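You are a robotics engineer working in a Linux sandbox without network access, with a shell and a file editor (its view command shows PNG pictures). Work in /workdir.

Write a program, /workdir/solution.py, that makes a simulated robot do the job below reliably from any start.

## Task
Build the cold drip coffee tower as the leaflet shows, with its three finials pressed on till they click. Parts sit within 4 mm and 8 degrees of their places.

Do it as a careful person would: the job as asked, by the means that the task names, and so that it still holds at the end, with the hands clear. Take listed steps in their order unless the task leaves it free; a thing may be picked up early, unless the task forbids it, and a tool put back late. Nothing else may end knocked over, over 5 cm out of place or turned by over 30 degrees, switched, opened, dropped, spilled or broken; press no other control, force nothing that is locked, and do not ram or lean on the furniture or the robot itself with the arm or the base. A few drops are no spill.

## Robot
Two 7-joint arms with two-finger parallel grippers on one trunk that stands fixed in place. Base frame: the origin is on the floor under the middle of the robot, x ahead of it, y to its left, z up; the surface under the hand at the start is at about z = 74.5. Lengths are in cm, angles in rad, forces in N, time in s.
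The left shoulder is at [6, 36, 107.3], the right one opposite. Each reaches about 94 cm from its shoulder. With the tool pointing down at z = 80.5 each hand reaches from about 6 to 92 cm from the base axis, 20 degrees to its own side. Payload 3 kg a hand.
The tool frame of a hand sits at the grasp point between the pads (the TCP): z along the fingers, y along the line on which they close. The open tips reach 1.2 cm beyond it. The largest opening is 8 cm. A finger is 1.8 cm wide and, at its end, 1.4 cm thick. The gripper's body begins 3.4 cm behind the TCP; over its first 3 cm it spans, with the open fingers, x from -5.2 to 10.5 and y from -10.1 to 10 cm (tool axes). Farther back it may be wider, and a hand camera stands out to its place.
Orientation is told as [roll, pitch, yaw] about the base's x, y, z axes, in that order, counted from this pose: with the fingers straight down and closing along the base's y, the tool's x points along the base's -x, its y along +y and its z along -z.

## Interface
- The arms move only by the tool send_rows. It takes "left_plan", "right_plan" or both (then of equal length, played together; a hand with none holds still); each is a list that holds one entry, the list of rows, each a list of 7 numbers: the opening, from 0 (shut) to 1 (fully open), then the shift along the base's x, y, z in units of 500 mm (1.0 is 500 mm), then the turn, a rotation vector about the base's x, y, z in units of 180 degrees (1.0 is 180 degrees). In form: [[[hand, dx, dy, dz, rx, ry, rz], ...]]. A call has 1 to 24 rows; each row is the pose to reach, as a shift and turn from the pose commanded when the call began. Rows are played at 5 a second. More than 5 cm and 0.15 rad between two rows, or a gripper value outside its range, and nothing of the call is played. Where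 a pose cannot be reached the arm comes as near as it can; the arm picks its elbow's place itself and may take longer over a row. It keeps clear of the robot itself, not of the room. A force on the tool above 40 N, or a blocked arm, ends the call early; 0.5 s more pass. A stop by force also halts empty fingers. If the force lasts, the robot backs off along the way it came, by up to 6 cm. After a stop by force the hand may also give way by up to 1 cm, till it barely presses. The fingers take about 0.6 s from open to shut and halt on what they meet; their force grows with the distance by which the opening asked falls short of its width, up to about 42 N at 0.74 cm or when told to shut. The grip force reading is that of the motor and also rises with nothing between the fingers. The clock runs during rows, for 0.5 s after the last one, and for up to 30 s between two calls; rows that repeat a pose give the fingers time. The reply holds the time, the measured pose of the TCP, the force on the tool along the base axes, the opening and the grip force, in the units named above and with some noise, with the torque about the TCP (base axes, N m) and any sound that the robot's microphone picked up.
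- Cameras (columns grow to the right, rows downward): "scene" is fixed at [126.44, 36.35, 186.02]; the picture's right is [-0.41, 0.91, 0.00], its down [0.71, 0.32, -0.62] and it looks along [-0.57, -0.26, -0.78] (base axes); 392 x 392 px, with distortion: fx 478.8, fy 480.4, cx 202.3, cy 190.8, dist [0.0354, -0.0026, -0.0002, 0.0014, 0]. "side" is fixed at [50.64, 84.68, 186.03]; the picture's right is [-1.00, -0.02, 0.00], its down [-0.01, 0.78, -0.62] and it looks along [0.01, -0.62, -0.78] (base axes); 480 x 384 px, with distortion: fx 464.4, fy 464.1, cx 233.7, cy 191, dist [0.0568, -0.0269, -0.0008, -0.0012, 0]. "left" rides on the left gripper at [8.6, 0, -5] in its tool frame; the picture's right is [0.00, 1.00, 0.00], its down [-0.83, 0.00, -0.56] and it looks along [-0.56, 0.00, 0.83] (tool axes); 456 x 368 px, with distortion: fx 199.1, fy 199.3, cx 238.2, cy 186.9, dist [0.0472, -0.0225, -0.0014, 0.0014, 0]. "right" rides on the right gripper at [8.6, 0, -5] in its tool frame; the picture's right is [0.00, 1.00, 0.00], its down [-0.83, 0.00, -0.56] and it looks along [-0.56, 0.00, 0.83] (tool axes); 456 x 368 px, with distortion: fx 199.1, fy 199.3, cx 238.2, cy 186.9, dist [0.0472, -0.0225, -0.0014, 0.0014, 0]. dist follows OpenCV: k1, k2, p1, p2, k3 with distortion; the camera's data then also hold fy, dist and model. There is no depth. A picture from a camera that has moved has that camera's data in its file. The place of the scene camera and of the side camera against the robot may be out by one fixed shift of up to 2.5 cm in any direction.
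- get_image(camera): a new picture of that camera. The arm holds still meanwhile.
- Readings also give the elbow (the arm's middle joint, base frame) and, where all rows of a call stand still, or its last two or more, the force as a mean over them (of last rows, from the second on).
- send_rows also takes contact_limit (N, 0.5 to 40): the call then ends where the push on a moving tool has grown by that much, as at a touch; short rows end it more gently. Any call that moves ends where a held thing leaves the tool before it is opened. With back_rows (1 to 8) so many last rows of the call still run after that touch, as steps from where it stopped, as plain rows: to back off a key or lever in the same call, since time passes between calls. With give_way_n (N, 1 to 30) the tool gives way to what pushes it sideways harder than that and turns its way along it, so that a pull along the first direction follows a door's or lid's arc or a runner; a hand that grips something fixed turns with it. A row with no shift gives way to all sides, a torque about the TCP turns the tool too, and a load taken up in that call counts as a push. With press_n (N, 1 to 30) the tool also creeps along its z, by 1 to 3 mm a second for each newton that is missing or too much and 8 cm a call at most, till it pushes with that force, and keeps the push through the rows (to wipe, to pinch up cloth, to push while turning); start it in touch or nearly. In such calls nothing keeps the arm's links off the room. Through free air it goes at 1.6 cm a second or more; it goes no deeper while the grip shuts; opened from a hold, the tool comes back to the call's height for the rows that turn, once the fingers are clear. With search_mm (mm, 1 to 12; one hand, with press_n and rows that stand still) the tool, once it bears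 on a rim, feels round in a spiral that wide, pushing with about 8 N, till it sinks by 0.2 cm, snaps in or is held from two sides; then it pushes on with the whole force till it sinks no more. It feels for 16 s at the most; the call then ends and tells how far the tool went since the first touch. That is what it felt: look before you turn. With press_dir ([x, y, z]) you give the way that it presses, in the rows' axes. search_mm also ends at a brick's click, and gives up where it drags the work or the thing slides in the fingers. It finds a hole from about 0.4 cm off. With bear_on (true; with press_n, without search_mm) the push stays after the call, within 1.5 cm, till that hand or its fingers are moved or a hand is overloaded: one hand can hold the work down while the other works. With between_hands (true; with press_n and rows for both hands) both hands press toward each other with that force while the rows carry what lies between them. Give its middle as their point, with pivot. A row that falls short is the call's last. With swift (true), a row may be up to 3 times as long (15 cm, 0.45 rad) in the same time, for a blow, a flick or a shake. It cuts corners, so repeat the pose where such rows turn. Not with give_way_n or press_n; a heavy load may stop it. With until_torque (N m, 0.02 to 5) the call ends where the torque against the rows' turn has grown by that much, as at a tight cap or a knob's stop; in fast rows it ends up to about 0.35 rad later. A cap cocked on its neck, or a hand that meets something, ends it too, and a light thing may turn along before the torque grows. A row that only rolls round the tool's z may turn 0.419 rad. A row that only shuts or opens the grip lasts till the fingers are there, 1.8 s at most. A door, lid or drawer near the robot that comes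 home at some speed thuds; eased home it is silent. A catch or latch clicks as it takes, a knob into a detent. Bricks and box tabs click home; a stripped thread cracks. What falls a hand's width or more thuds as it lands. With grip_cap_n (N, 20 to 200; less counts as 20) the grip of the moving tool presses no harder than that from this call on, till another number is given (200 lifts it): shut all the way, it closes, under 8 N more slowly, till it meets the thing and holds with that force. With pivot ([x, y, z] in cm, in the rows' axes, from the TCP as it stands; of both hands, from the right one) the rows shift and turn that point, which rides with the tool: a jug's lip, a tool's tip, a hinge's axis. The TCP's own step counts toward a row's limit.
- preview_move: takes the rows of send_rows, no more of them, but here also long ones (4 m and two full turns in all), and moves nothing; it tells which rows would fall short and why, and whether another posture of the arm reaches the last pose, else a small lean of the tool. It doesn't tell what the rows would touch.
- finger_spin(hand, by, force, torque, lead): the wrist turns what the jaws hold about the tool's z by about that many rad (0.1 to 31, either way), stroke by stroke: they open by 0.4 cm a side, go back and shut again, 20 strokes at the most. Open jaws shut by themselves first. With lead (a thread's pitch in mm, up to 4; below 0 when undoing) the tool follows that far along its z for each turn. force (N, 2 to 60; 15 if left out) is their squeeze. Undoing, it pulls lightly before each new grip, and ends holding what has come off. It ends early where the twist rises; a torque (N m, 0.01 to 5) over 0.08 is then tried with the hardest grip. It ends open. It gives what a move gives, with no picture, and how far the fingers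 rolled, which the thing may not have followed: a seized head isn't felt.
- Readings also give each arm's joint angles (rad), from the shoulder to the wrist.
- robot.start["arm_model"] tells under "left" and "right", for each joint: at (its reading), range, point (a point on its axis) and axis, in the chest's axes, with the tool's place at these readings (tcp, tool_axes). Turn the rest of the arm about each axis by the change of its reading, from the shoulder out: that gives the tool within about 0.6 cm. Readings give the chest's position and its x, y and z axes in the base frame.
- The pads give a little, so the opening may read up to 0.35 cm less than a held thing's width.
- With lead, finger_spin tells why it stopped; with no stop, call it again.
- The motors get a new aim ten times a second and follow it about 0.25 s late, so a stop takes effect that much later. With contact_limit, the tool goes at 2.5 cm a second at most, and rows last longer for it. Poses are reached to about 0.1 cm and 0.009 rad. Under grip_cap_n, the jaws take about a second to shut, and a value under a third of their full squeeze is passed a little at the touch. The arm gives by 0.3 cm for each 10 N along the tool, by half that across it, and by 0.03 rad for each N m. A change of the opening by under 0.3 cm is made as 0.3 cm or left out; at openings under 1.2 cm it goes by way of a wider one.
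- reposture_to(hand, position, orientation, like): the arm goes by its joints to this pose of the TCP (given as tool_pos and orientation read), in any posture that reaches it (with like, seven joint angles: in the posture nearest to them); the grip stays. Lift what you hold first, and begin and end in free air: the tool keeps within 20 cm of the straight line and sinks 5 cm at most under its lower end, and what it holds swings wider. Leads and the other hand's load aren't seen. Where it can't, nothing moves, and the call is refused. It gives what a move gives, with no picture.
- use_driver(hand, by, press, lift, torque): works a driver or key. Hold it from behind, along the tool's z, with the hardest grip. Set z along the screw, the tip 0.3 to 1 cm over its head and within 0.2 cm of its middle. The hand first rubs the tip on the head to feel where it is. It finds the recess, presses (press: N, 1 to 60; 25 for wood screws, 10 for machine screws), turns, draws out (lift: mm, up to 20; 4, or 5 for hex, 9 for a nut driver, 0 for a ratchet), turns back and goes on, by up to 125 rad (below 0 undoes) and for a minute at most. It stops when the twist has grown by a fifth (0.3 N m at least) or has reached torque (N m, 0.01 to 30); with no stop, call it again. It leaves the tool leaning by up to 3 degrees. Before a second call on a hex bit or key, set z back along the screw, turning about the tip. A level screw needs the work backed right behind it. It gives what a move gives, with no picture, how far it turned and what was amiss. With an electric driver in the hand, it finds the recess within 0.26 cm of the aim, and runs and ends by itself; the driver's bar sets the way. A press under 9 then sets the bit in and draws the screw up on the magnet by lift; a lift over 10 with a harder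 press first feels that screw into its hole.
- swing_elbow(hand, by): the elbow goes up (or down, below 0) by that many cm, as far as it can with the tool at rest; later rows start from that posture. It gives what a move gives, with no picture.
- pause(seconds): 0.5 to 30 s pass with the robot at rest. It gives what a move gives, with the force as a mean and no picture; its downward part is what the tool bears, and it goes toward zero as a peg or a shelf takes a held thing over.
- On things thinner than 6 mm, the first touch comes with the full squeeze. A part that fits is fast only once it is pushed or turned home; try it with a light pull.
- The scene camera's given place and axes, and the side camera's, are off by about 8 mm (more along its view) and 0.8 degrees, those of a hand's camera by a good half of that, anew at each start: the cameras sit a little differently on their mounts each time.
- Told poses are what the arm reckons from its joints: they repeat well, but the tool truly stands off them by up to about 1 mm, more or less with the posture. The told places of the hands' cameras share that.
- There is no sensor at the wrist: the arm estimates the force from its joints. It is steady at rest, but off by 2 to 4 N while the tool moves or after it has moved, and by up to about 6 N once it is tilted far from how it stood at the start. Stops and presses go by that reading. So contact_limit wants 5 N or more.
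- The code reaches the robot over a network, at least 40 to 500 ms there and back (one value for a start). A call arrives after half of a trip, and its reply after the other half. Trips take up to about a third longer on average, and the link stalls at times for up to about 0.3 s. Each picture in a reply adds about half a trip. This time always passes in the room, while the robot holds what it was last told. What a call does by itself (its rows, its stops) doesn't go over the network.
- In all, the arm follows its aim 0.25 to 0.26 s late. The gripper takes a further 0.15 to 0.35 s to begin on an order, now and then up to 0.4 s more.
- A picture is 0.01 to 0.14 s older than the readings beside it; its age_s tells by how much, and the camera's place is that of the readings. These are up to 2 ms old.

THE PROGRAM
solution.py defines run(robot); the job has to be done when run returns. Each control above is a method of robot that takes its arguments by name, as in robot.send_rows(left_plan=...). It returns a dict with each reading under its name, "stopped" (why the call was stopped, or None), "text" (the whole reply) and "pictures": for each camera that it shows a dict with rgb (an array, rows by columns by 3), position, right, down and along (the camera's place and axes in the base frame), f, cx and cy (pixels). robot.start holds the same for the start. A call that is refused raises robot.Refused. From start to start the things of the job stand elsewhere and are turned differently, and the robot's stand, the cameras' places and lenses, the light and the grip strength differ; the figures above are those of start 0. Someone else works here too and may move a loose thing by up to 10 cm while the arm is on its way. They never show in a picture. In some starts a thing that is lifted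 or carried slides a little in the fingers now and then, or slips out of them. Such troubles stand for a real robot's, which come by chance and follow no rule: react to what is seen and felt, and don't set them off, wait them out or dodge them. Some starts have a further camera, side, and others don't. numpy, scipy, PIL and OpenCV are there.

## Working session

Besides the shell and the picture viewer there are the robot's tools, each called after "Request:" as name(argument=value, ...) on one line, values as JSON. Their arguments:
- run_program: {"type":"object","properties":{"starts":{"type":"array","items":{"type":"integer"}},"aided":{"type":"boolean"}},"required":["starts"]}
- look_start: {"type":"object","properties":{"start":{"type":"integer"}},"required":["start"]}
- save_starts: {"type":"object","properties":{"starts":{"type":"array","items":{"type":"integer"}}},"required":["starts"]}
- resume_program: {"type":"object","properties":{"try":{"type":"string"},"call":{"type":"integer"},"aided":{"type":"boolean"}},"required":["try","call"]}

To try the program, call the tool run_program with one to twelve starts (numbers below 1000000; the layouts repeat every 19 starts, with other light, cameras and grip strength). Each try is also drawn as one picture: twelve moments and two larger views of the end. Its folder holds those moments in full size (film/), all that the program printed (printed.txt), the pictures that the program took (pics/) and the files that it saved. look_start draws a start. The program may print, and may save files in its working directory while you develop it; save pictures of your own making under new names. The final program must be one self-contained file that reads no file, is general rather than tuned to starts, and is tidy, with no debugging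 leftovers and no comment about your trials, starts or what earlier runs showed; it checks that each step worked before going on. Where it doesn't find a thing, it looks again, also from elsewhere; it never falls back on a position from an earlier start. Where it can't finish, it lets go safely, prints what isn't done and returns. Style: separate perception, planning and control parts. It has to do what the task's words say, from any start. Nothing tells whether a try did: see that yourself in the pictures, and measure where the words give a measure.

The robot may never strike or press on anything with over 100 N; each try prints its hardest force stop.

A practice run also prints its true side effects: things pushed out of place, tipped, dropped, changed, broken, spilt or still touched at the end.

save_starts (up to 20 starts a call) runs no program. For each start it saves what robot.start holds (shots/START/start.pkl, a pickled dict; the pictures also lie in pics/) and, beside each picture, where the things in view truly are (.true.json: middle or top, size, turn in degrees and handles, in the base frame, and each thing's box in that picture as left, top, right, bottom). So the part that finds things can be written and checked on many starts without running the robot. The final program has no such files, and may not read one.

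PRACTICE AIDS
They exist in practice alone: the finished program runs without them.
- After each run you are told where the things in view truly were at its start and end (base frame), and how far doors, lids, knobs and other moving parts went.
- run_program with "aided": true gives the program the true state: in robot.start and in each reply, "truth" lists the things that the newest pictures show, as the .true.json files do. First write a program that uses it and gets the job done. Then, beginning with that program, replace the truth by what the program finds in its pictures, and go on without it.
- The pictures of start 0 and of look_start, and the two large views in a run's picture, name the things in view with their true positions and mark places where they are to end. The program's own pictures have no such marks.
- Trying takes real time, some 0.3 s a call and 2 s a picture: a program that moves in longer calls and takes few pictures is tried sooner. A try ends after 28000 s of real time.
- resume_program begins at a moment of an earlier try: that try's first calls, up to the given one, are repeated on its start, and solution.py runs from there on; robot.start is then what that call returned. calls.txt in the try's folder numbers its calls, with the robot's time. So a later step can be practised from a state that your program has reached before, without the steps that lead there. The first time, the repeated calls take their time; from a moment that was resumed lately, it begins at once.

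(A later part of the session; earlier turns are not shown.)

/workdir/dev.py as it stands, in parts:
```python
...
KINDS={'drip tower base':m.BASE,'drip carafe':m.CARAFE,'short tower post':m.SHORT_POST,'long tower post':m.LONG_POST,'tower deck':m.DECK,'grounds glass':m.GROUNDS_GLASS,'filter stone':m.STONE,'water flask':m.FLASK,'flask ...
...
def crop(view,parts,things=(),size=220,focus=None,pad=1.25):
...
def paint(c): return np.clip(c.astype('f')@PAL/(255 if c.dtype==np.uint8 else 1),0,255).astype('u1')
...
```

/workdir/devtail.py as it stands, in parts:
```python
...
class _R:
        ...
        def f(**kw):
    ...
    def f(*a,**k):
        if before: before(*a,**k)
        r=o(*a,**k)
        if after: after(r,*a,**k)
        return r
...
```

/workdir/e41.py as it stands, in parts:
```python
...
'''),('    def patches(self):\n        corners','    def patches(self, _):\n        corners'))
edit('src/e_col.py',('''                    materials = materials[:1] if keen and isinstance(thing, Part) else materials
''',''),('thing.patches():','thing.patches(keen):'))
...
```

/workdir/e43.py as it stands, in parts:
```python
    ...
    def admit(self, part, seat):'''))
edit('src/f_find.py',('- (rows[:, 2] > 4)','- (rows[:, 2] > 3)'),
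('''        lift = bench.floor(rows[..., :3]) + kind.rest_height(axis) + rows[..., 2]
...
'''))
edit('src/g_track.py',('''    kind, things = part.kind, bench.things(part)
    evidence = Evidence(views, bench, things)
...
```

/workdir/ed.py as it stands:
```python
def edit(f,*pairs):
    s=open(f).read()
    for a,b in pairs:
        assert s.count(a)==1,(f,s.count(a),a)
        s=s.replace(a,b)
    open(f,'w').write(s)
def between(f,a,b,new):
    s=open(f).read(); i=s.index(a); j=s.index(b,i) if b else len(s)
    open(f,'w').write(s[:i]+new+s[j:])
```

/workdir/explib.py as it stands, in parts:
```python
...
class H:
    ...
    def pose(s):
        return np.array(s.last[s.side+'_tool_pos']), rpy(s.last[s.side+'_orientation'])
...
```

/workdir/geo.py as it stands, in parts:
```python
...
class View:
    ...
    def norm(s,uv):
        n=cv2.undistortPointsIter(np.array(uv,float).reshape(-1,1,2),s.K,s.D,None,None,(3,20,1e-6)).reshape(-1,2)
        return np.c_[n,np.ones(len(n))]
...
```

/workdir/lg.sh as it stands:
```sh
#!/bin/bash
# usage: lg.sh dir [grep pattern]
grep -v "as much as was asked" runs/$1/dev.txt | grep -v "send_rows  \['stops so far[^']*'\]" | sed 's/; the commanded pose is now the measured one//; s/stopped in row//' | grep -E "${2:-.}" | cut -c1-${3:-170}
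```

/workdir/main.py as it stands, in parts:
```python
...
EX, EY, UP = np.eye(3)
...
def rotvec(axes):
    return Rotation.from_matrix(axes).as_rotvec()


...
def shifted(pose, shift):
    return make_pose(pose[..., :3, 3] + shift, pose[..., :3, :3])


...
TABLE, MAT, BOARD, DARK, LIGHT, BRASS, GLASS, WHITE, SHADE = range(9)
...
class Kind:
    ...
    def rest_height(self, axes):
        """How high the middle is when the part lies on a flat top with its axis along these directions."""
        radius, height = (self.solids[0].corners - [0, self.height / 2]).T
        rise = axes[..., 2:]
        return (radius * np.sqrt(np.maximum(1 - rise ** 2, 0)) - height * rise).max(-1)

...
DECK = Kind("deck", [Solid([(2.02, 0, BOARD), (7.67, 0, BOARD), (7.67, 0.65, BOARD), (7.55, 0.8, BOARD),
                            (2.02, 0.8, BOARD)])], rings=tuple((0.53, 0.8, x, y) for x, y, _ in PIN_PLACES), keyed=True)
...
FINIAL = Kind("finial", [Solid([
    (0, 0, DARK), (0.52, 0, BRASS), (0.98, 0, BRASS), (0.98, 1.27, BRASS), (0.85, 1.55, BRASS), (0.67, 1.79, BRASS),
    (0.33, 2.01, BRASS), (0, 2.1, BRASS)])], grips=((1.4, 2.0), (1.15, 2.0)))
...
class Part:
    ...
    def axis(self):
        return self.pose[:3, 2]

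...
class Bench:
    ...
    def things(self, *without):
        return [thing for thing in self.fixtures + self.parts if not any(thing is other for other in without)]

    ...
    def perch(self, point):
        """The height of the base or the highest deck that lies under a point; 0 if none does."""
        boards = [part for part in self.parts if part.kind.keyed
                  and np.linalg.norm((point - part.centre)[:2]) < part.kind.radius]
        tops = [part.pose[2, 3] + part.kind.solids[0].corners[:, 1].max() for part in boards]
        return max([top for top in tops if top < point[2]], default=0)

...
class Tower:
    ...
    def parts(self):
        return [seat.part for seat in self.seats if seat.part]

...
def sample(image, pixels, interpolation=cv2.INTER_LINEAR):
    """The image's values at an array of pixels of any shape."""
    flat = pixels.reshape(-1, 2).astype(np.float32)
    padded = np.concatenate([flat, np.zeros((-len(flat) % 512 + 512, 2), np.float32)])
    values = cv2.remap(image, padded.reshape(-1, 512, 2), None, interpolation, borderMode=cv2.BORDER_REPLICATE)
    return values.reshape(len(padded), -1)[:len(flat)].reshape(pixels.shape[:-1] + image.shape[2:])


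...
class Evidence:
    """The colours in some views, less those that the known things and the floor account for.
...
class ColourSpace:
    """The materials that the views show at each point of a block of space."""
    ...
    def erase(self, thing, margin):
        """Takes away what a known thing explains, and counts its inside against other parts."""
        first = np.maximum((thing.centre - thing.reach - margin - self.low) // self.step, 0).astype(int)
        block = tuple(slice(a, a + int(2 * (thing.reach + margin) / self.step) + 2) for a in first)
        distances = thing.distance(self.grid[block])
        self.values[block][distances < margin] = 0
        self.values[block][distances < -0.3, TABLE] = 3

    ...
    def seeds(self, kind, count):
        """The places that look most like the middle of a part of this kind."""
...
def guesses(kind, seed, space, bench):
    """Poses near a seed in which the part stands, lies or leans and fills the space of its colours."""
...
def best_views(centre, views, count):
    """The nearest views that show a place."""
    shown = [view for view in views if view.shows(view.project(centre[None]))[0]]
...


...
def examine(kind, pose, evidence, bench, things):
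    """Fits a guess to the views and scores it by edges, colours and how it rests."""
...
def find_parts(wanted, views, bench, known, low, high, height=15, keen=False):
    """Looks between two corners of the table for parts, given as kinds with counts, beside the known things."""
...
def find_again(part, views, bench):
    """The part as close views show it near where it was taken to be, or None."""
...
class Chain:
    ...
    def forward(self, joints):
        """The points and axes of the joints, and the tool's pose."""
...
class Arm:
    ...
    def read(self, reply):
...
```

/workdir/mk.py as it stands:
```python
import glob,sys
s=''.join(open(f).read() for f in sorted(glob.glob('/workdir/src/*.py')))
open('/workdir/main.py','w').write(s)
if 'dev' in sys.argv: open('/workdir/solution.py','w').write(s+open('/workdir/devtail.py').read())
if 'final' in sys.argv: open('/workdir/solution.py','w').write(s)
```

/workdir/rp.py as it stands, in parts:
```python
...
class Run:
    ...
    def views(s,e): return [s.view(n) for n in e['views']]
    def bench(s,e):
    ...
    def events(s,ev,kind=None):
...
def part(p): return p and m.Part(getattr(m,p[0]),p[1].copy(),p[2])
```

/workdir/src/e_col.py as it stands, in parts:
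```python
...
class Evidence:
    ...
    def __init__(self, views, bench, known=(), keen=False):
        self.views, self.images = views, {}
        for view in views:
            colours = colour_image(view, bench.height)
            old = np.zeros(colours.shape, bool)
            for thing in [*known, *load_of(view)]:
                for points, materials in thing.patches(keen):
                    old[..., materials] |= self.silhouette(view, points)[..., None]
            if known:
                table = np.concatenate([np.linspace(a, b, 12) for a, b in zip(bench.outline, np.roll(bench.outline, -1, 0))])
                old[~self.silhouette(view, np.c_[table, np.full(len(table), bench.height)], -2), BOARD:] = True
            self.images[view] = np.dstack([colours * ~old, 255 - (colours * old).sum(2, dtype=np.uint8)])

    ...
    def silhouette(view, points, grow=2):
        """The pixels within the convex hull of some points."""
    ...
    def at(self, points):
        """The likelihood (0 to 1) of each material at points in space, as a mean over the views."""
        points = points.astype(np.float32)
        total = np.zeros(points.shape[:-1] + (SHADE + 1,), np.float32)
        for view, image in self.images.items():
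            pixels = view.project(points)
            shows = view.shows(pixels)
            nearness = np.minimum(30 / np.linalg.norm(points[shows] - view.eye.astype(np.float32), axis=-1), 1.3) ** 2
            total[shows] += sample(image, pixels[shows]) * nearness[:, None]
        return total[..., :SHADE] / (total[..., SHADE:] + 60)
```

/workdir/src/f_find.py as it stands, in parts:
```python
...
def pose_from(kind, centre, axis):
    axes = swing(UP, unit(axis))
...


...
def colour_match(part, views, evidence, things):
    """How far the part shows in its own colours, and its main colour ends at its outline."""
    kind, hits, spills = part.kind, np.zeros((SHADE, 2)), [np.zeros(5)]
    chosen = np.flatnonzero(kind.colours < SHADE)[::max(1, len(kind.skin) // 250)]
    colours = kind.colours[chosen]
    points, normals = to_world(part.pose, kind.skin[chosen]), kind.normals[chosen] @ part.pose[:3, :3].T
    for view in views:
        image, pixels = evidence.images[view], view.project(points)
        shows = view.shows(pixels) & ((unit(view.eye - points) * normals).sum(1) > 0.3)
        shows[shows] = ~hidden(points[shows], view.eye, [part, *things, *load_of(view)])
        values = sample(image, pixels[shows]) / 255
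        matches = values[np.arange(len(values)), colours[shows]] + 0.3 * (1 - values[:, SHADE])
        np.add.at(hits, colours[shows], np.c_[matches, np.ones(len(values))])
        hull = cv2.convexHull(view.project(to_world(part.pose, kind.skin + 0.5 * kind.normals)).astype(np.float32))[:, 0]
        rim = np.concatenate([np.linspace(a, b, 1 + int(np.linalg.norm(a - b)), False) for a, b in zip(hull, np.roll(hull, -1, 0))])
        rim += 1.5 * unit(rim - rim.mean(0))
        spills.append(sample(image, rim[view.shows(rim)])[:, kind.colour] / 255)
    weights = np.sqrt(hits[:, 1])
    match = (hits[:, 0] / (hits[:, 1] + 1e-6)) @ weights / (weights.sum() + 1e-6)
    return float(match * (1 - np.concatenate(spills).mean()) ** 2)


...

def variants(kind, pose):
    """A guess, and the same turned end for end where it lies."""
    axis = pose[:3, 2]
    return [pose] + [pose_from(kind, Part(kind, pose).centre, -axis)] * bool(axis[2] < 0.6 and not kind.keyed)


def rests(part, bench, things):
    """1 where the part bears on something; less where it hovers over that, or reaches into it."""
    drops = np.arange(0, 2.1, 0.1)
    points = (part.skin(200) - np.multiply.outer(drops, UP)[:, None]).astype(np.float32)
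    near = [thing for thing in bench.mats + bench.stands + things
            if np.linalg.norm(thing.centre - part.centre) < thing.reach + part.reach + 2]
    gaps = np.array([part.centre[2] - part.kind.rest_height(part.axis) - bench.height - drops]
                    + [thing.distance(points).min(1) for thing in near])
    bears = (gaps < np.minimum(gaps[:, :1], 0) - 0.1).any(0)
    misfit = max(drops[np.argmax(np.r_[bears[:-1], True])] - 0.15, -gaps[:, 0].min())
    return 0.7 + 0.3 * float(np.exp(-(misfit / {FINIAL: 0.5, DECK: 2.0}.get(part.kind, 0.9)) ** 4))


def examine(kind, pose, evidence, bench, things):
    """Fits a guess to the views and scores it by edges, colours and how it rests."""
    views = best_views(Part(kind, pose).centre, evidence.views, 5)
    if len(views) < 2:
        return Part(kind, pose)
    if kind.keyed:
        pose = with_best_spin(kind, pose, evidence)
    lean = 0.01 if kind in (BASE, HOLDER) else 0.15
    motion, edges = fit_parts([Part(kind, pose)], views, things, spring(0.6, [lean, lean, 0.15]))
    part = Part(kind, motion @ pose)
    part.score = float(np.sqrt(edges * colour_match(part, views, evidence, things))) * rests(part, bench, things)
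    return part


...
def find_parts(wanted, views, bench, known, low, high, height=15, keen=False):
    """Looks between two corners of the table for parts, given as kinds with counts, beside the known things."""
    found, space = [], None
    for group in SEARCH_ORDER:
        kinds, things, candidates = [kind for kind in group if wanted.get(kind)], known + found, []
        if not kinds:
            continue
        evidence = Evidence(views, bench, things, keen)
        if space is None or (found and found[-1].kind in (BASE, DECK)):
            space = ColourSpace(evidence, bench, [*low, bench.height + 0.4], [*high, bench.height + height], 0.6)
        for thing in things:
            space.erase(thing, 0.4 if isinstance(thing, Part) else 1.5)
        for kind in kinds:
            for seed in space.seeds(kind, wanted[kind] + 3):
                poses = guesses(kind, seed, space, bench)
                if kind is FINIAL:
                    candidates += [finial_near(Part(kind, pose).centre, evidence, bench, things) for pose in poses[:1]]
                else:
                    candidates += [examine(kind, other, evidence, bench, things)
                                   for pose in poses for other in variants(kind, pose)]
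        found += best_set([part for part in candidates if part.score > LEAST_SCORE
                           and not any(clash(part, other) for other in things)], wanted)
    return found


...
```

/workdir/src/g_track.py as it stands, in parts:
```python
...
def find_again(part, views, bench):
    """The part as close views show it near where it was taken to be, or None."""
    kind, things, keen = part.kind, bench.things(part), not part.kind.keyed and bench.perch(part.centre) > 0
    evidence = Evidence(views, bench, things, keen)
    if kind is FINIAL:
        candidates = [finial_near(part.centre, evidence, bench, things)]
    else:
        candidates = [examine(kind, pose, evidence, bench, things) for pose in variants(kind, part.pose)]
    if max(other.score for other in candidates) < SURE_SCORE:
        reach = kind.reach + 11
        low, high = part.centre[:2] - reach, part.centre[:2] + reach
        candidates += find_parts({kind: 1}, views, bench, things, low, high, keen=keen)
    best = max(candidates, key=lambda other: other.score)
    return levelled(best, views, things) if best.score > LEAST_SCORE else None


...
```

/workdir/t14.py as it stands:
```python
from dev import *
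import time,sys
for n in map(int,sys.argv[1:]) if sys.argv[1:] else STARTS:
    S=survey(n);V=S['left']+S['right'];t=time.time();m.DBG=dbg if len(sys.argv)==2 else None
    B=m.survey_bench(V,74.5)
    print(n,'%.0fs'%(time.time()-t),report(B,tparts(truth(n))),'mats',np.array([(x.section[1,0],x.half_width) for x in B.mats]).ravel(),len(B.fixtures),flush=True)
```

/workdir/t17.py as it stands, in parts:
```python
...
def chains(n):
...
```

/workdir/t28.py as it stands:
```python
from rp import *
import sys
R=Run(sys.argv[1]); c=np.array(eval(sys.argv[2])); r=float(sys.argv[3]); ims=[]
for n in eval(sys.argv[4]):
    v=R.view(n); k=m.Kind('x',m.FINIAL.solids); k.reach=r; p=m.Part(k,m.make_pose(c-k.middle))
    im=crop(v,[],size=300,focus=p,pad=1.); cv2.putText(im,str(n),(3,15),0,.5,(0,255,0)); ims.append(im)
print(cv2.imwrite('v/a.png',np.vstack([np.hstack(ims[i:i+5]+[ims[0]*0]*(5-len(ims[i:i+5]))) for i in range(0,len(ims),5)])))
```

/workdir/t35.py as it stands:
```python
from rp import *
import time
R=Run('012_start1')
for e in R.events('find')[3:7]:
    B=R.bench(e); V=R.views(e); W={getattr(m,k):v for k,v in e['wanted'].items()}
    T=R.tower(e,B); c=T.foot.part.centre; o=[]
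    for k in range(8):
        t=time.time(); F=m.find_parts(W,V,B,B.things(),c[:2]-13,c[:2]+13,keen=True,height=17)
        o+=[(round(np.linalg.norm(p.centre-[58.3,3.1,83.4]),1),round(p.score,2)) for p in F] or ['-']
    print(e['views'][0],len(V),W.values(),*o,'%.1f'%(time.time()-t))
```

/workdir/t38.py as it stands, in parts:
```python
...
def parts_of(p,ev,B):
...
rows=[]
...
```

View /workdir/v/a.png

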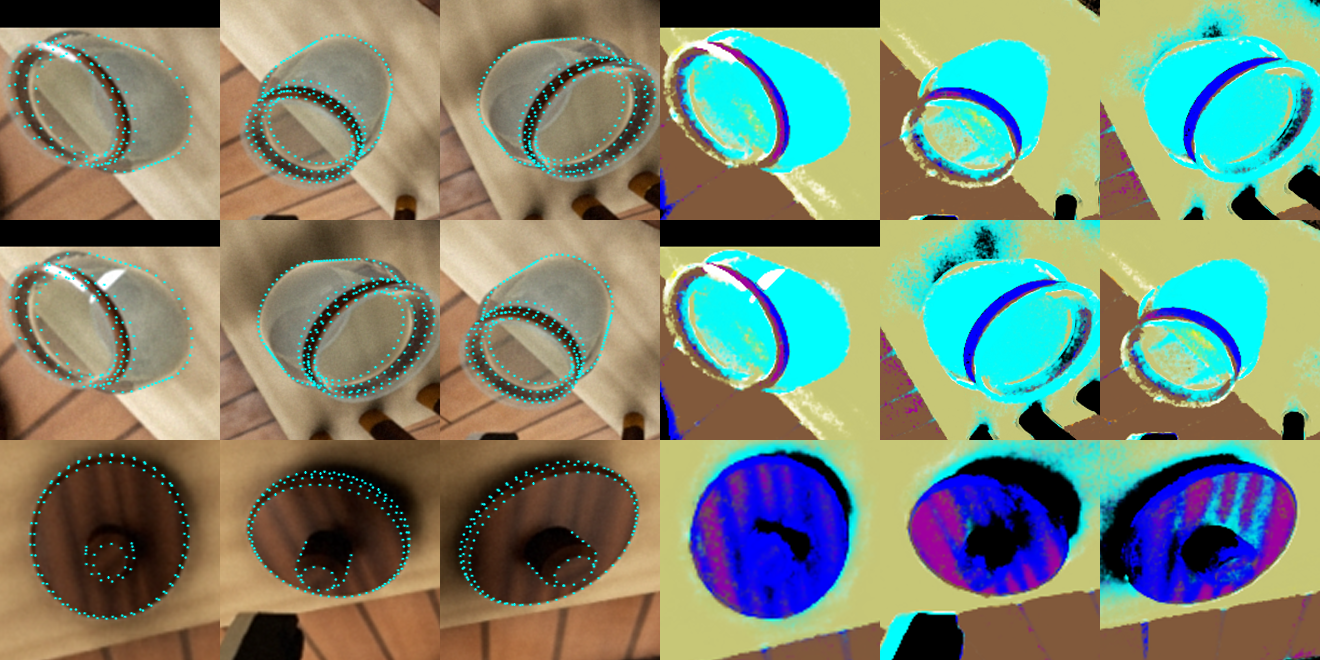

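```bash
cd /workdir && export OMP_NUM_THREADS=1 && ls runs/013_start13 && sed -n 183,193p runs/013_start13/calls.txt | cut -c1-400; cat > t39.py <<'E'
from rp import *
from t17 import chains
for d,n in(('013_start13',54),('013_start2',38)):
    R=Run(d); C=chains(9)[0]
    i=[k for k,l in enumerate(R.L) if l['ev']=='view' and l['n']==n][0]
    for l in R.L[i:i+8]:
        if l['ev']=='play':
            t=C.forward(l['q1'][None])[2][0]; p=l['path']
            print(len(p),p[0,:3,3],p[-1,:3,3],'reached',t[:3,3],m.rotvec(t[:3,:3]@p[-1,:3,:3].T.astype(float)),l['q0'],l['q1'])
        else: print(l['ev'])
E
python t39.py
```

```text
calls.txt
dev.txt
film
film.png
log.pkl
pics
printed.txt
solution.py
183 279.8 s get_image
184 281.4 s send_rows
185 283.3 s send_rows
186 283.8 s preview_move
187 287.9 s send_rows
188 289.4 s send_rows
189 291.4 s swing_elbow
190 291.7 s preview_move
191 296.8 s send_rows
192 298.3 s send_rows
193 299.2 s preview_move
view
confirm
5 [76.28 32.17 86.19] [76.28 32.17 89.39] reached [76.18 32.35 89.24] [0. 0. 0.] [-0.29  0.79  0.43  1.55 -0.39  0.89 -1.04] [-0.31  0.72  0.45  1.55 -0.36  0.95 -1.06]
16 [76.2  32.22 89.35] [56.98 -2.32 87.13] reached [57.11 -2.5  87.79] [-0.   -0.01 -0.  ] [-0.31  0.72  0.45  1.55 -0.36  0.95 -1.06] [ 0.01  0.65  0.7   1.85 -0.56  0.84 -1.2 ]
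21 [57.16 -2.55 90.9 ] [50.99 59.98 88.3 ] reached [50.86 60.49 87.76] [-0.    0.01  0.  ] [ 0.28  0.55  0.4   1.87 -0.3   0.77 -1.36] [-0.44  0.21 -0.06  2.36  0.02  0.58 -2.45]
view
load
view
view
confirm
5 [74.07 18.52 86.39] [74.07 18.52 89.59] reached [73.91 18.67 89.44] [ 0.  0. -0.] [ 0.01  0.75  0.29  1.57 -0.26  0.86 -0.66] [-0.    0.69  0.31  1.57 -0.24  0.93 -0.67]
11 [74.04 18.51 89.57] [51.17  0.34 92.8 ] reached [51.01  0.39 92.68] [ 0.01 -0.    0.  ] [-0.    0.69  0.31  1.57 -0.24  0.93 -0.67] [ 0.09  0.32  0.59  2.11 -0.25  0.78 -0.98]
view
12 [51.16  0.36 92.78] [71.41  1.65 86.82] reached [71.42  1.53 87.35] [ 0.   -0.01  0.  ] [ 0.09  0.32  0.59  2.11 -0.25  0.78 -0.98] [ 0.17  0.87  0.44  1.34 -0.4   1.   -1.13]
17 [71.45  1.5  87.47] [67.01 51.03 88.44] reached [66.93 51.08 87.79] [-0.    0.   -0.01] [ 0.16  0.87  0.44  1.34 -0.4   1.   -1.13] [-0.6   0.52  0.38  1.91 -0.26  0.76 -1.9 ]
view
```

```bash
cd /workdir && export OMP_NUM_THREADS=1 && python t28.py 013_start11 "[39.3,-15.5,75.5]" 3.5 "range(164,169)"; ./lg.sh 013_start11 . 200 | grep -A3 "^1121s" | cut -c1-150
```

```text
True
1121s c675 p187 inspect finial 3 [45.59 56.87 75.36] err[ 0.09  0.17 -0.04] t115.4/113 s0.59 moved 1.2
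1132s c678 p188 MISHAP the finial has shifted
1148s c689 p191 inspect finial 3 [45.48 56.89 75.44] err[-0.02  0.19  0.04] t114.6/113 s0.69 moved 0.1
1158s c692 p192   confirm [45.47 56.89 75.45] err[-0.03  0.19  0.05] t114.7/113 s0.69
```

View /workdir/v/a.png

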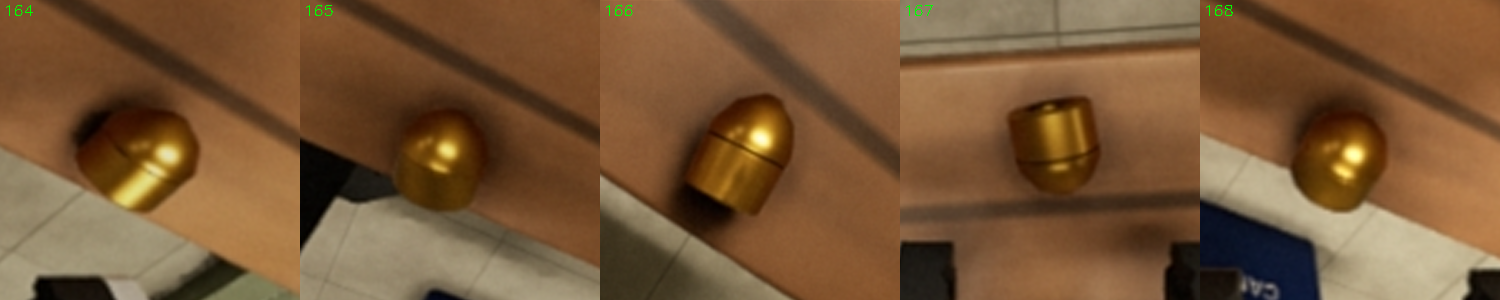

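```bash
cd /workdir && export OMP_NUM_THREADS=1 && cat > t40.py <<'E'
# regression of find_again on logged inspect events; usage: t40.py tag [kinds] [runprefix]
from rp import *
import sys,collections,multiprocessing as mp
kinds=sys.argv[2].split(',') if len(sys.argv)>2 and sys.argv[2]!='all' else None
def job(d):
    R=Run(d); out=[]; seen=set()
    for e in R.events('inspect'):
        K=e['parts'][e['part']][0]
        if kinds and K not in kinds: continue
        B=R.bench(e); p=B.parts[e['part']]; key=(K,*np.round(p.centre/2),len(e['views']))
        if key in seen: continue
        seen.add(key)
        T=[t for t in R.V[e['views'][-1]]['truth'] if KINDS.get(t['name']) is p.kind]
        t=min(T,key=lambda t:np.linalg.norm(p.centre-t['centre']),default=None)
        if t is None or np.linalg.norm(p.centre-t['centre'])>(1.5 if K=='FINIAL' else 11): continue
        m.RANDOM=np.random.default_rng(1); f=m.find_again(p,R.views(e),B)
        out.append((d,e['views'][0],K,f and f.score,f and f.centre-t['centre'],f and np.degrees(np.arccos(np.clip(f.axis[2],-1,1))),t['tilt']))
    return out
if __name__=='__main__':
    ds=[d for d in sorted(os.listdir('runs')) if d>=(sys.argv[3] if len(sys.argv)>3 else '012') and os.path.exists(f'runs/{d}/log.pkl')]
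    with mp.Pool(2,maxtasksperchild=1) as P: O=sum(P.map(job,ds,1),[])
    pickle.dump(O,open(f'cache/reg_{sys.argv[1]}.pkl','wb'))
    for K in sorted({o[2] for o in O}):
        S=np.array([o[3] or 0 for o in O if o[2]==K]); print(K,len(S),np.percentile(S,[0,10,50]))
    for o in O:
        if not o[3] or np.linalg.norm(o[4])>.36 or abs(o[5]-o[6])>7: print(*o[:3],o[3] and '%.2f'%o[3],o[4],o[5] and round(o[5]),o[6])
E
time python t40.py a
```

```text
BASE 16 [0.54 0.55 0.62]
CARAFE 17 [0.4  0.41 0.46]
DECK 29 [0.54 0.57 0.64]
FINIAL 70 [0.42 0.64 0.71]
FLASK 15 [0.52 0.53 0.58]
GROUNDS_GLASS 21 [0.   0.56 0.63]
LID 11 [0.   0.37 0.44]
LONG_POST 41 [0.53 0.6  0.65]
SHORT_POST 52 [0.   0.64 0.69]
STONE 16 [0.55 0.63 0.68]
012_start1 77 SHORT_POST None None None 26
012_start3 34 CARAFE 0.40 [-0.02  0.18 -0.49] 16 17
013_start10 115 GROUNDS_GLASS None None None 90
013_start11 164 FINIAL 0.49 [-0.05  0.02 -0.28] 113 88
013_start11 164 FINIAL 0.42 [-0.23  0.09  0.52] 0 88
013_start11 164 FINIAL 0.43 [-0.27  0.11  0.44] 0 88
013_start17 200 LID None None None 0
real	1m14.226s
user	2m10.053s
sys	0m7.255s
```

```bash
cd /workdir && export OMP_NUM_THREADS=1 && cat > e44.py <<'E'
from ed import edit, between
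edit('src/e_col.py',('''                table = np.concatenate([np.linspace(a, b, 12) for a, b in zip(bench.outline, np.roll(bench.outline, -1, 0))])
                old[~self.silhouette(view, np.c_[table, np.full(len(table), bench.height)], -2), BOARD:] = True
''','''                table = np.linspace(bench.outline, np.roll(bench.outline, -1, 0), 12).reshape(-1, 2)
                floor = ~self.silhouette(view, np.c_[table, np.full(len(table), bench.height)], -2)
                old[..., [BOARD, DARK, LIGHT, GLASS, WHITE]] |= floor[..., None]
'''))
edit('src/f_find.py',('''        matches = values[np.arange(len(values)), colours[shows]] + 0.3 * (1 - values[:, SHADE])
''','''        values[:, BOARD] += 0.7 * values[:, DARK]  # boards in shadow
        matches = values[np.arange(len(values)), colours[shows]] + 0.3 * (1 - values[:, SHADE])
'''),('''def variants(kind, pose):
    """A guess, and the same turned end for end where it lies."""
    axis = pose[:3, 2]
    return [pose] + [pose_from(kind, Part(kind, pose).centre, -axis)] * bool(axis[2] < 0.6 and not kind.keyed)
''','''def variants(kind, pose, bench):
    """A guess, the same set down on what lies just below, and these turned end for end."""
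    centre, axis = Part(kind, pose).centre, pose[:3, 2]
    rise = max(bench.floor(centre), bench.perch(centre)) + kind.rest_height(axis) - centre[2]
    poses = [pose] + [shifted(pose, rise * UP)] * bool(0.2 < abs(rise) < 0.8)
    return poses + [pose_from(kind, Part(kind, other).centre, -axis) for other in poses if not kind.keyed]
'''),('for other in variants(kind, pose)]','for other in variants(kind, pose, bench)]'),
('''    return 0.7 + 0.3 * float(np.exp(-(misfit / {FINIAL: 0.5, DECK: 2.0}.get(part.kind, 0.9)) ** 4))
''','''    return 0.7 + 0.3 * float(np.exp(-(misfit / {FINIAL: 0.5, DECK: 2.0}.get(part.kind, 0.9)) ** 4))
'''),
('''    part.score = float(np.sqrt(edges * colour_match(part, views, evidence, things))) * rests(part, bench, things)
''','''    part.score = float(np.sqrt(edges * colour_match(part, views, evidence, things))) * rests(part, bench, things)
    part.score *= 0.9 if part.axis[2] < -0.5 else 1
'''))
edit('src/g_track.py',('for pose in variants(kind, part.pose)]','for pose in variants(kind, part.pose, bench)]'))
E
python e44.py && python mk.py && time python t40.py b && (python t14.py 1 2 3 5 6 8 > v/o1 & python t14.py 9 10 14 15 16 18 > v/o2; wait; cat v/o1 v/o2 | cut -c1-160)
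```

```text
BASE 16 [0.6  0.6  0.66]
CARAFE 17 [0.46 0.49 0.54]
DECK 29 [0.63 0.67 0.71]
FINIAL 70 [0.57 0.64 0.71]
FLASK 15 [0.52 0.53 0.58]
GROUNDS_GLASS 21 [0.   0.56 0.63]
LID 11 [0.59 0.59 0.63]
LONG_POST 41 [0.53 0.6  0.65]
SHORT_POST 52 [0.   0.64 0.69]
STONE 16 [0.6  0.63 0.68]
012_start1 77 SHORT_POST None None None 26
013_start10 115 GROUNDS_GLASS None None None 90
1 21s bae:65 dek:76 64 sht:62 54 51 lot:70 64 54 cae:42/t20 grs:60/t92 flk:55 fie:65/t25 lid:71 fil:85/t6 80 74 hor:51 MISSING  mats [14.09 13.64 14.12 13.69] 2
2 19s bae:68 dek:76 69 sht:68/0.3 68/0.3 66/0.3 lot:56 55 50 cae:52/0.4 grs:58/0.3/t91 flk:52 fie:74 lid:64 fil:71 70 62 hor:42 37  mats [14.1  13.65 13.68 14.1
3 21s bae:69/0.3 dek:76 68 sht:69 67 65 lot:62 58 57 cae:46/0.7/t18 grs:64/0.3/t47 flk:52/t91 fie:73 lid:63 fil:71 69 66/0.3/t98 hor:47 36  mats [13.73 14.02 14
5 22s bae:70/0.3 dek:71 69 sht:72/0.3 69/0.3 59/0.3 lot:59 58/0.5 51 cae:51/0.3 grs:59/0.4/t91 flk:52 fie:69/t17 lid:64 fil:66/t86 64 61/0.6/t35 hor:44 40  mats
6 21s bae:71 dek:77 67 sht:59 57 53 lot:67 66 56 cae:41/0.3 grs:51/t92 flk:48/t90 fie:65 lid:71 fil:74 73 72/t95 hor:45 MISSING  mats [13.68 14.08 13.7  13.95] 
8 20s bae:73 dek:83 75 sht:61 61 52 lot:73 73 66 cae:50/0.3 grs:55/t48 flk:62 fie:73 lid:76 fil:81 81 45 hor:45 37  mats [13.63 14.06 14.05 13.68] 3
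9 23s bae:72 dek:75 70 sht:63 61 54 lot:62 58 54 cae:47 grs:58/t90 flk:60/t77 fie:65/t21 lid:67 fil:75 75 74 hor:49 37  mats [13.68 14.1  13.74 14.16] 3
10 20s bae:72 dek:77 72 sht:72 66 64 lot:67 56 52 cae:52/0.4 grs:62 flk:55/t90 fie:74 lid:67 fil:73 73 72/t93 hor:44 MISSING  mats [13.69 14.   13.71 14.11] 2
14 20s bae:73 dek:77 63 sht:56 50 49 lot:65 65 61 cae:38/0.5 grs:45 flk:57/t90 fie:66 lid:70/0.3 fil:78 71 70 hor:58 MISSING  mats [13.65 14.07 13.75 14.12] 2
15 23s bae:76 dek:79 72 sht:69 65 58 lot:77 73 68 cae:51 grs:55/t48 flk:52 fie:71 lid:74 fil:79/t89 78 76 hor:54 37  mats [13.64 14.01 13.62 14.11] 3
16 19s bae:73 dek:79 78 sht:67 67 58 lot:60 59 51 cae:53/0.5 grs:68/t46 flk:58 fie:75 lid:74 fil:72 71 69 hor:40 39  mats [14.15 13.61 13.61 14.07] 3
18 21s bae:69 dek:69 68 sht:69 59 57 lot:61 60 59 cae:47/0.3 grs:55 flk:55/t89 fie:71/t19 lid:67 fil:69 68/t86 67/t29 hor:48 MISSING  mats [13.62 14.14 13.69 14
real	1m16.512s
user	2m10.905s
sys	0m6.762s
```

```bash
cd /workdir && export OMP_NUM_THREADS=1 && cat > t41.py <<'E'
# regression of find_parts on logged searches
from rp import *
import sys,multiprocessing as mp
def job(d):
    R=Run(d); out=[]; last=None
    for e in R.events('find')[:8]:
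        W={getattr(m,k):v for k,v in e['wanted'].items()}
        if not W or len(e['views'])<4 or len(e['views'])==5: continue
        B=R.bench(e); V=R.views(e); F=m.find_parts(W,V,B,B.things(),e['lo'],e['hi'])
        s=f"{d} {e['views'][0]} n{len(V)} "
        for k in W:
            T=[t for t in R.V[e['views'][-1]]['truth'] if KINDS.get(t['name']) is k and not any(p.kind is k and np.linalg.norm(p.centre-t['centre'])<1 for p in B.parts)]
            s+=f"{k.name} true {[(t['centre'],t['tilt']) for t in T]} found "+str([(p.centre,round(np.degrees(np.arccos(p.axis[2]))),round(p.score,2)) for p in F if p.kind is k]).replace('array','')
        out.append(s)
    return out
if __name__=='__main__':
    ds=[d for d in sorted(os.listdir('runs')) if d>=(sys.argv[1] if len(sys.argv)>1 else '012') and os.path.exists(f'runs/{d}/log.pkl') and d!='012_start1']
    with mp.Pool(2,maxtasksperchild=1) as P: print(*sum(P.map(job,ds,1),[]),sep='\n')
E
time python t41.py | cut -c1-170; python t28.py 013_start10 "[50.6,9.4,78.3]" 7 "range(42,46)"
```

```text
012_start3 141 n4 deck true [([51.4, 25.6, 76.7], 6)] found [(([51.42080386, 25.85493659, 76.7006711 ]), 6, 0.8)]
012_start3 149 n4 deck true [([51.5, 25.9, 76.7], 6)] found [(([51.55619372, 26.09222151, 76.67273419]), 6, 0.81)]
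012_start3 192 n4 finial true [([69.5, -62.3, 1.0], 0)] found []
012_start3 196 n18 finial true [([69.5, -62.3, 1.0], 0)] found []
012_start3 238 n18 finial true [([69.5, -62.3, 1.0], 0)] found []
012_start6 138 n4 deck true [([49.7, 43.7, 77.1], 0)] found [(([49.61378013, 43.82752604, 77.15180831]), 0, 0.74)]
012_start8 185 n4 finial true [] found []
013_start0 33 n4 carafe true [([51.9, 23.2, 79.3], 0)] found [(([51.83855   , 23.26496872, 79.32704057]), 3, 0.46)]
013_start0 40 n4 carafe true [([51.9, 23.2, 79.3], 0)] found [(([51.83216893, 23.27802628, 79.26119818]), 3, 0.46)]
013_start0 141 n4 long post true [([62.0, -23.2, 82.4], 0)] found [(([ 61.97261886, -23.1551365 ,  82.42779298]), 0, 0.67)]
013_start10 42 n4 carafe true [([50.6, 9.4, 78.3], 0)] found []
013_start10 46 n18 carafe true [([50.6, 9.4, 78.3], 0)] found [(([50.63586146,  9.38143806, 77.90420812]), 2, 0.39)]
013_start10 118 n4 grounds glass true [([51.9, 27.9, 78.3], 90)] found [(([51.88577989, 27.92783915, 78.28130908]), 91, 0.68)]
013_start11 164 n4 finial true [] found []
013_start15 101 n4 filter stone true [([68.0, -4.0, 76.0], 104)] found []
013_start15 105 n18 filter stone true [([68.0, -4.0, 76.0], 104)] found [(([67.97783752, -3.94564566, 75.90931759]), 105, 0.49)]
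013_start17 70 n4 finial true [] found [(([ 50.68205503, -20.00305042,  76.55849913]), 0, 0.72)]
013_start17 203 n4 lid true [([64.5, -15.5, 77.0], 0)] found [(([ 64.5567651 , -15.55886259,  76.9638264 ]), 0, 0.77)]
013_start2 192 n4 flask true [([80.5, -51.3, 77.5], 90)] found [(([ 80.49226499, -51.27766385,  77.43386623]), 91, 0.51)]
013_start2 201 n4 flask true [([81.0, -51.4, 77.5], 90)] found [(([ 81.04581993, -51.38428952,  77.40428417]), 91, 0.53)]
True
real	0m18.379s
user	0m30.655s
sys	0m1.716s
```

View /workdir/v/a.png

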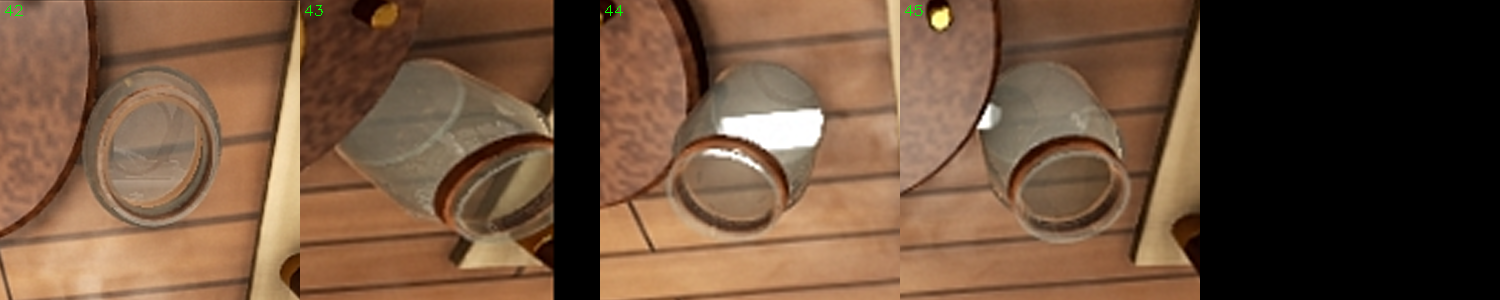

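```bash
cd /workdir && export OMP_NUM_THREADS=1 && cat > t42.py <<'E'
from rp import *
from t38 import parts_of
R=Run('013_start10'); rows=[]
for e in R.events('find')[:2]:
    B=R.bench(e); V=R.views(e); ev=m.Evidence(V,B,B.things()); q=m.Part(m.CARAFE,m.pose_from(m.CARAFE,np.array([50.6,9.4,78.3]),m.UP))
    f=m.examine(q.kind,q.pose,ev,B,B.things()); print(f.centre,f.score,parts_of(f,ev,B))
    sp=m.ColourSpace(ev,B,[*e['lo'],74.9],[*e['hi'],89.5],.6)
    for t in B.things(): sp.erase(t,.4 if isinstance(t,m.Part) else 1.5)
    S=sp.seeds(m.CARAFE,4); print(S)
    for s in S:
        if np.linalg.norm(s-q.centre)<5:
            for g in m.guesses(m.CARAFE,s,sp,B):
                print('  guess',m.Part(q.kind,g).centre,g[:3,2],[round(m.examine(q.kind,o,ev,B,B.things()).score,2) for o in m.variants(q.kind,g,B)])
    V=m.best_views(q.centre,V,4); ims=[crop(v,[f],B.things(),focus=q,size=180) for v in V]
    for v in V:
        rgb=v.rgb; v.rgb=paint(ev.images[v][...,:8])[...,::-1]; ims.append(crop(v,[],focus=q,size=180)); v.rgb=rgb
    rows.append(np.hstack(ims))
cv2.imwrite('v/a.png',np.vstack(rows))
E
sed -i 's/^rows=\[\]$/rows=[]\nif __name__!="__main__": raise_=1/' t38.py; python - <<'E'
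s=open('/workdir/t38.py').read()
i=s.index('rows=[]'); open('/workdir/t38.py','w').write(s[:i])
E
python t42.py
```

```text
[50.31  9.33 78.54] 0.046681650455305035 (0.09337888875690566, 0.0219062470793715, 0.9982191839774922)
[array([42.93, 31.95, 80.9 ]), array([53.13, 31.95, 79.7 ])]
[50.65  9.34 78.36] 0.5599866076330893 (0.6355254569231547, 0.4899768560560804, 0.9997686077649157)
[array([47.47,  6.23, 80.9 ])]Traceback (most recent call last):
  File "/workdir/t42.py", line 18, in <module>
    cv2.imwrite('v/a.png',np.vstack(rows))
                          ~~~~~~~~~^^^^^^
    return _nx.concatenate(arrs, 0, dtype=dtype, casting=casting)
           ~~~~~~~~~~~~~~~^^^^^^^^^^^^^^^^^^^^^^^^^^^^^^^^^^^^^^^
ValueError: all the input array dimensions except for the concatenation axis must match exactly, but along dimension 1, the array at index 0 has size 1080 and the array at index 1 has size 1440
```

View /workdir/v/a.png

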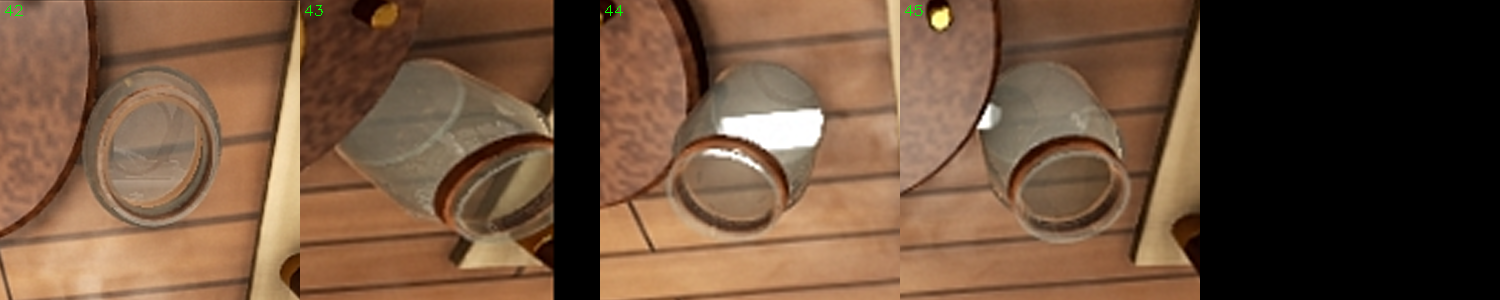

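```bash
cd /workdir && export OMP_NUM_THREADS=1 && cat > e45.py <<'E'
from ed import edit, between
edit('src/e_col.py',('''        """The likelihood (0 to 1) of each material at points in space, as a mean over the views."""
        points = points.astype(np.float32)
        total = np.zeros(points.shape[:-1] + (SHADE + 1,), np.float32)
''','''        """The likelihood (0 to 1) of each material at points in space, as a mean over the views.
        A view counts less where it shows a known thing, which may hide the point."""
        points = points.astype(np.float32)
        total = np.zeros(points.shape[:-1] + (SHADE + 1,), np.float32)
'''),('''            total[shows] += sample(image, pixels[shows]) * nearness[:, None]
''','''            values = sample(image, pixels[shows]).astype(np.float32)
            values[:, SHADE] += 0.35 * (255 - values[:, SHADE])
            total[shows] += values * nearness[:, None]
'''))
E
python e45.py && python mk.py && python t41.py | cut -c1-170 | grep -E "carafe|stone|flask|glass"; python t35.py; (python t14.py 1 2 3 5 6 8 > v/o1 & python t14.py 9 10 14 15 16 18 > v/o2; wait; cat v/o1 v/o2 | cut -c1-140)
```

```text
013_start0 33 n4 carafe true [([51.9, 23.2, 79.3], 0)] found [(([51.82384343, 23.32422895, 78.90900464]), 2, 0.43)]
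013_start0 40 n4 carafe true [([51.9, 23.2, 79.3], 0)] found [(([51.83216893, 23.27802628, 79.26119818]), 3, 0.46)]
013_start10 42 n4 carafe true [([50.6, 9.4, 78.3], 0)] found [(([50.6460411 ,  9.34655457, 78.36033531]), 0, 0.56)]
013_start10 46 n18 carafe true [([50.6, 9.4, 78.3], 0)] found [(([50.4983942 ,  9.30948358, 77.72689051]), 3, 0.39)]
013_start10 118 n4 grounds glass true [([51.9, 27.9, 78.3], 90)] found [(([51.88857929, 27.91786878, 78.29259283]), 91, 0.68)]
013_start15 101 n4 filter stone true [([68.0, -4.0, 76.0], 104)] found []
013_start15 105 n18 filter stone true [([68.0, -4.0, 76.0], 104)] found [(([67.96063134, -3.97039386, 75.99226954]), 104, 0.47)]
013_start2 192 n4 flask true [([80.5, -51.3, 77.5], 90)] found [(([ 80.49455533, -51.26786571,  77.42789443]), 91, 0.52)]
013_start2 201 n4 flask true [([81.0, -51.4, 77.5], 90)] found [(([ 81.05681853, -51.39157581,  77.38963439]), 91, 0.53)]
79 4 dict_values([1]) (np.float64(0.3), 0.51) (np.float64(0.3), 0.49) (np.float64(0.6), 0.49) (np.float64(0.2), 0.55) (np.float64(0.2), 0.53) (np.float64(0.2), 0.55) (np.float64(0.1), 0.52) (np.float64(0.2), 0.53) 0.8
83 18 dict_values([1]) (np.float64(0.1), 0.53) (np.float64(0.2), 0.54) (np.float64(0.2), 0.54) (np.float64(0.2), 0.51) (np.float64(0.1), 0.54) (np.float64(0.1), 0.52) (np.float64(0.1), 0.53) (np.float64(0.1), 0.53) 1.1
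119 2 dict_values([1]) - - - - - - - - 0.1
129 18 dict_values([1]) (np.float64(7.6), 0.36) (np.float64(8.3), 0.41) (np.float64(7.6), 0.35) (np.float64(7.6), 0.37) (np.float64(8.2), 0.41) (np.float64(8.2), 0.42) (np.float64(7.6), 0.36) (np.float64(8.2), 0.41) 1.7
1 21s bae:65 dek:76 64 sht:62 54 51 lot:70 65 54 cae:42/t21 grs:60/t92 flk:55 fie:65/t25 lid:71 fil:85/t6 80 74 hor:51 MISSING  mats [14.09 
2 18s bae:68 dek:76 69 sht:68/0.3 68/0.3 66/0.3 lot:56 55 50 cae:52/0.4 grs:58/0.3/t91 flk:52 fie:74 lid:64 fil:71 70 62 hor:42 37  mats [14
3 21s bae:69/0.3 dek:76 68 sht:69 67 65 lot:62 58 57 cae:47/0.5/t17 grs:64/0.3/t47 flk:52/t91 fie:73 lid:63 fil:71 70 67/0.3/t99 hor:47 36  
5 19s bae:70/0.3 dek:71 69 sht:71/0.3 69/0.3 59/0.3 lot:58/0.5 58 51 cae:51/0.3 grs:58/0.3/t91 flk:52 fie:69/t17 lid:64 fil:67/0.3/t92 67/t8
6 21s bae:71 dek:77 67 sht:60 58 53 lot:67 66 56 cae:41/0.5 grs:48/t96 flk:48/t90 fie:64 lid:71 fil:74 73 70 hor:45 MISSING  mats [13.69 14.
8 22s bae:73 dek:83 75 sht:62 61 52 lot:73 73 66 cae:48/0.4 grs:56/t48 flk:59 fie:73 lid:76 fil:81 80 46/t93 hor:45 37  mats [13.62 14.06 14
9 20s bae:72 dek:75 70 sht:63 61 54 lot:62 58 54 cae:46/0.4 grs:58/t90 flk:60/t77 fie:66/t21 lid:66 fil:75 75 74 hor:49 37  mats [13.68 14.1
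10 20s bae:72 dek:77 72 sht:72 66 64 lot:67 56 52 cae:51/0.4 grs:62 flk:55/t90 fie:74 lid:67 fil:73 73 73/t83 hor:44 MISSING  mats [13.69 14
14 20s bae:73 dek:77 63 sht:54 50 44 lot:65 65 61 cae:38/0.5 grs:45 flk:57/t90 fie:66 lid:71/0.3 fil:78 72 70 hor:58 MISSING  mats [13.64 14
15 19s bae:76 dek:79 72 sht:69 64 58 lot:77 73 68 cae:50/0.4 grs:55/t47 flk:52 fie:71 lid:74 fil:79/t89 78 76 hor:54 37  mats [13.64 14.   1
16 21s bae:73 dek:79 78 sht:67 67 58 lot:60 59 52 cae:54/0.4 grs:68/t46 flk:58 fie:75 lid:74 fil:72 71 69 hor:42 38  mats [14.13 13.62 13.62
18 21s bae:69 dek:69 68 sht:68 59 57 lot:62 60 58 cae:47/0.3 grs:55 flk:54/t89 fie:71/t19 lid:67 fil:70/t92 69 67/t87 hor:48 MISSING  mats [
```

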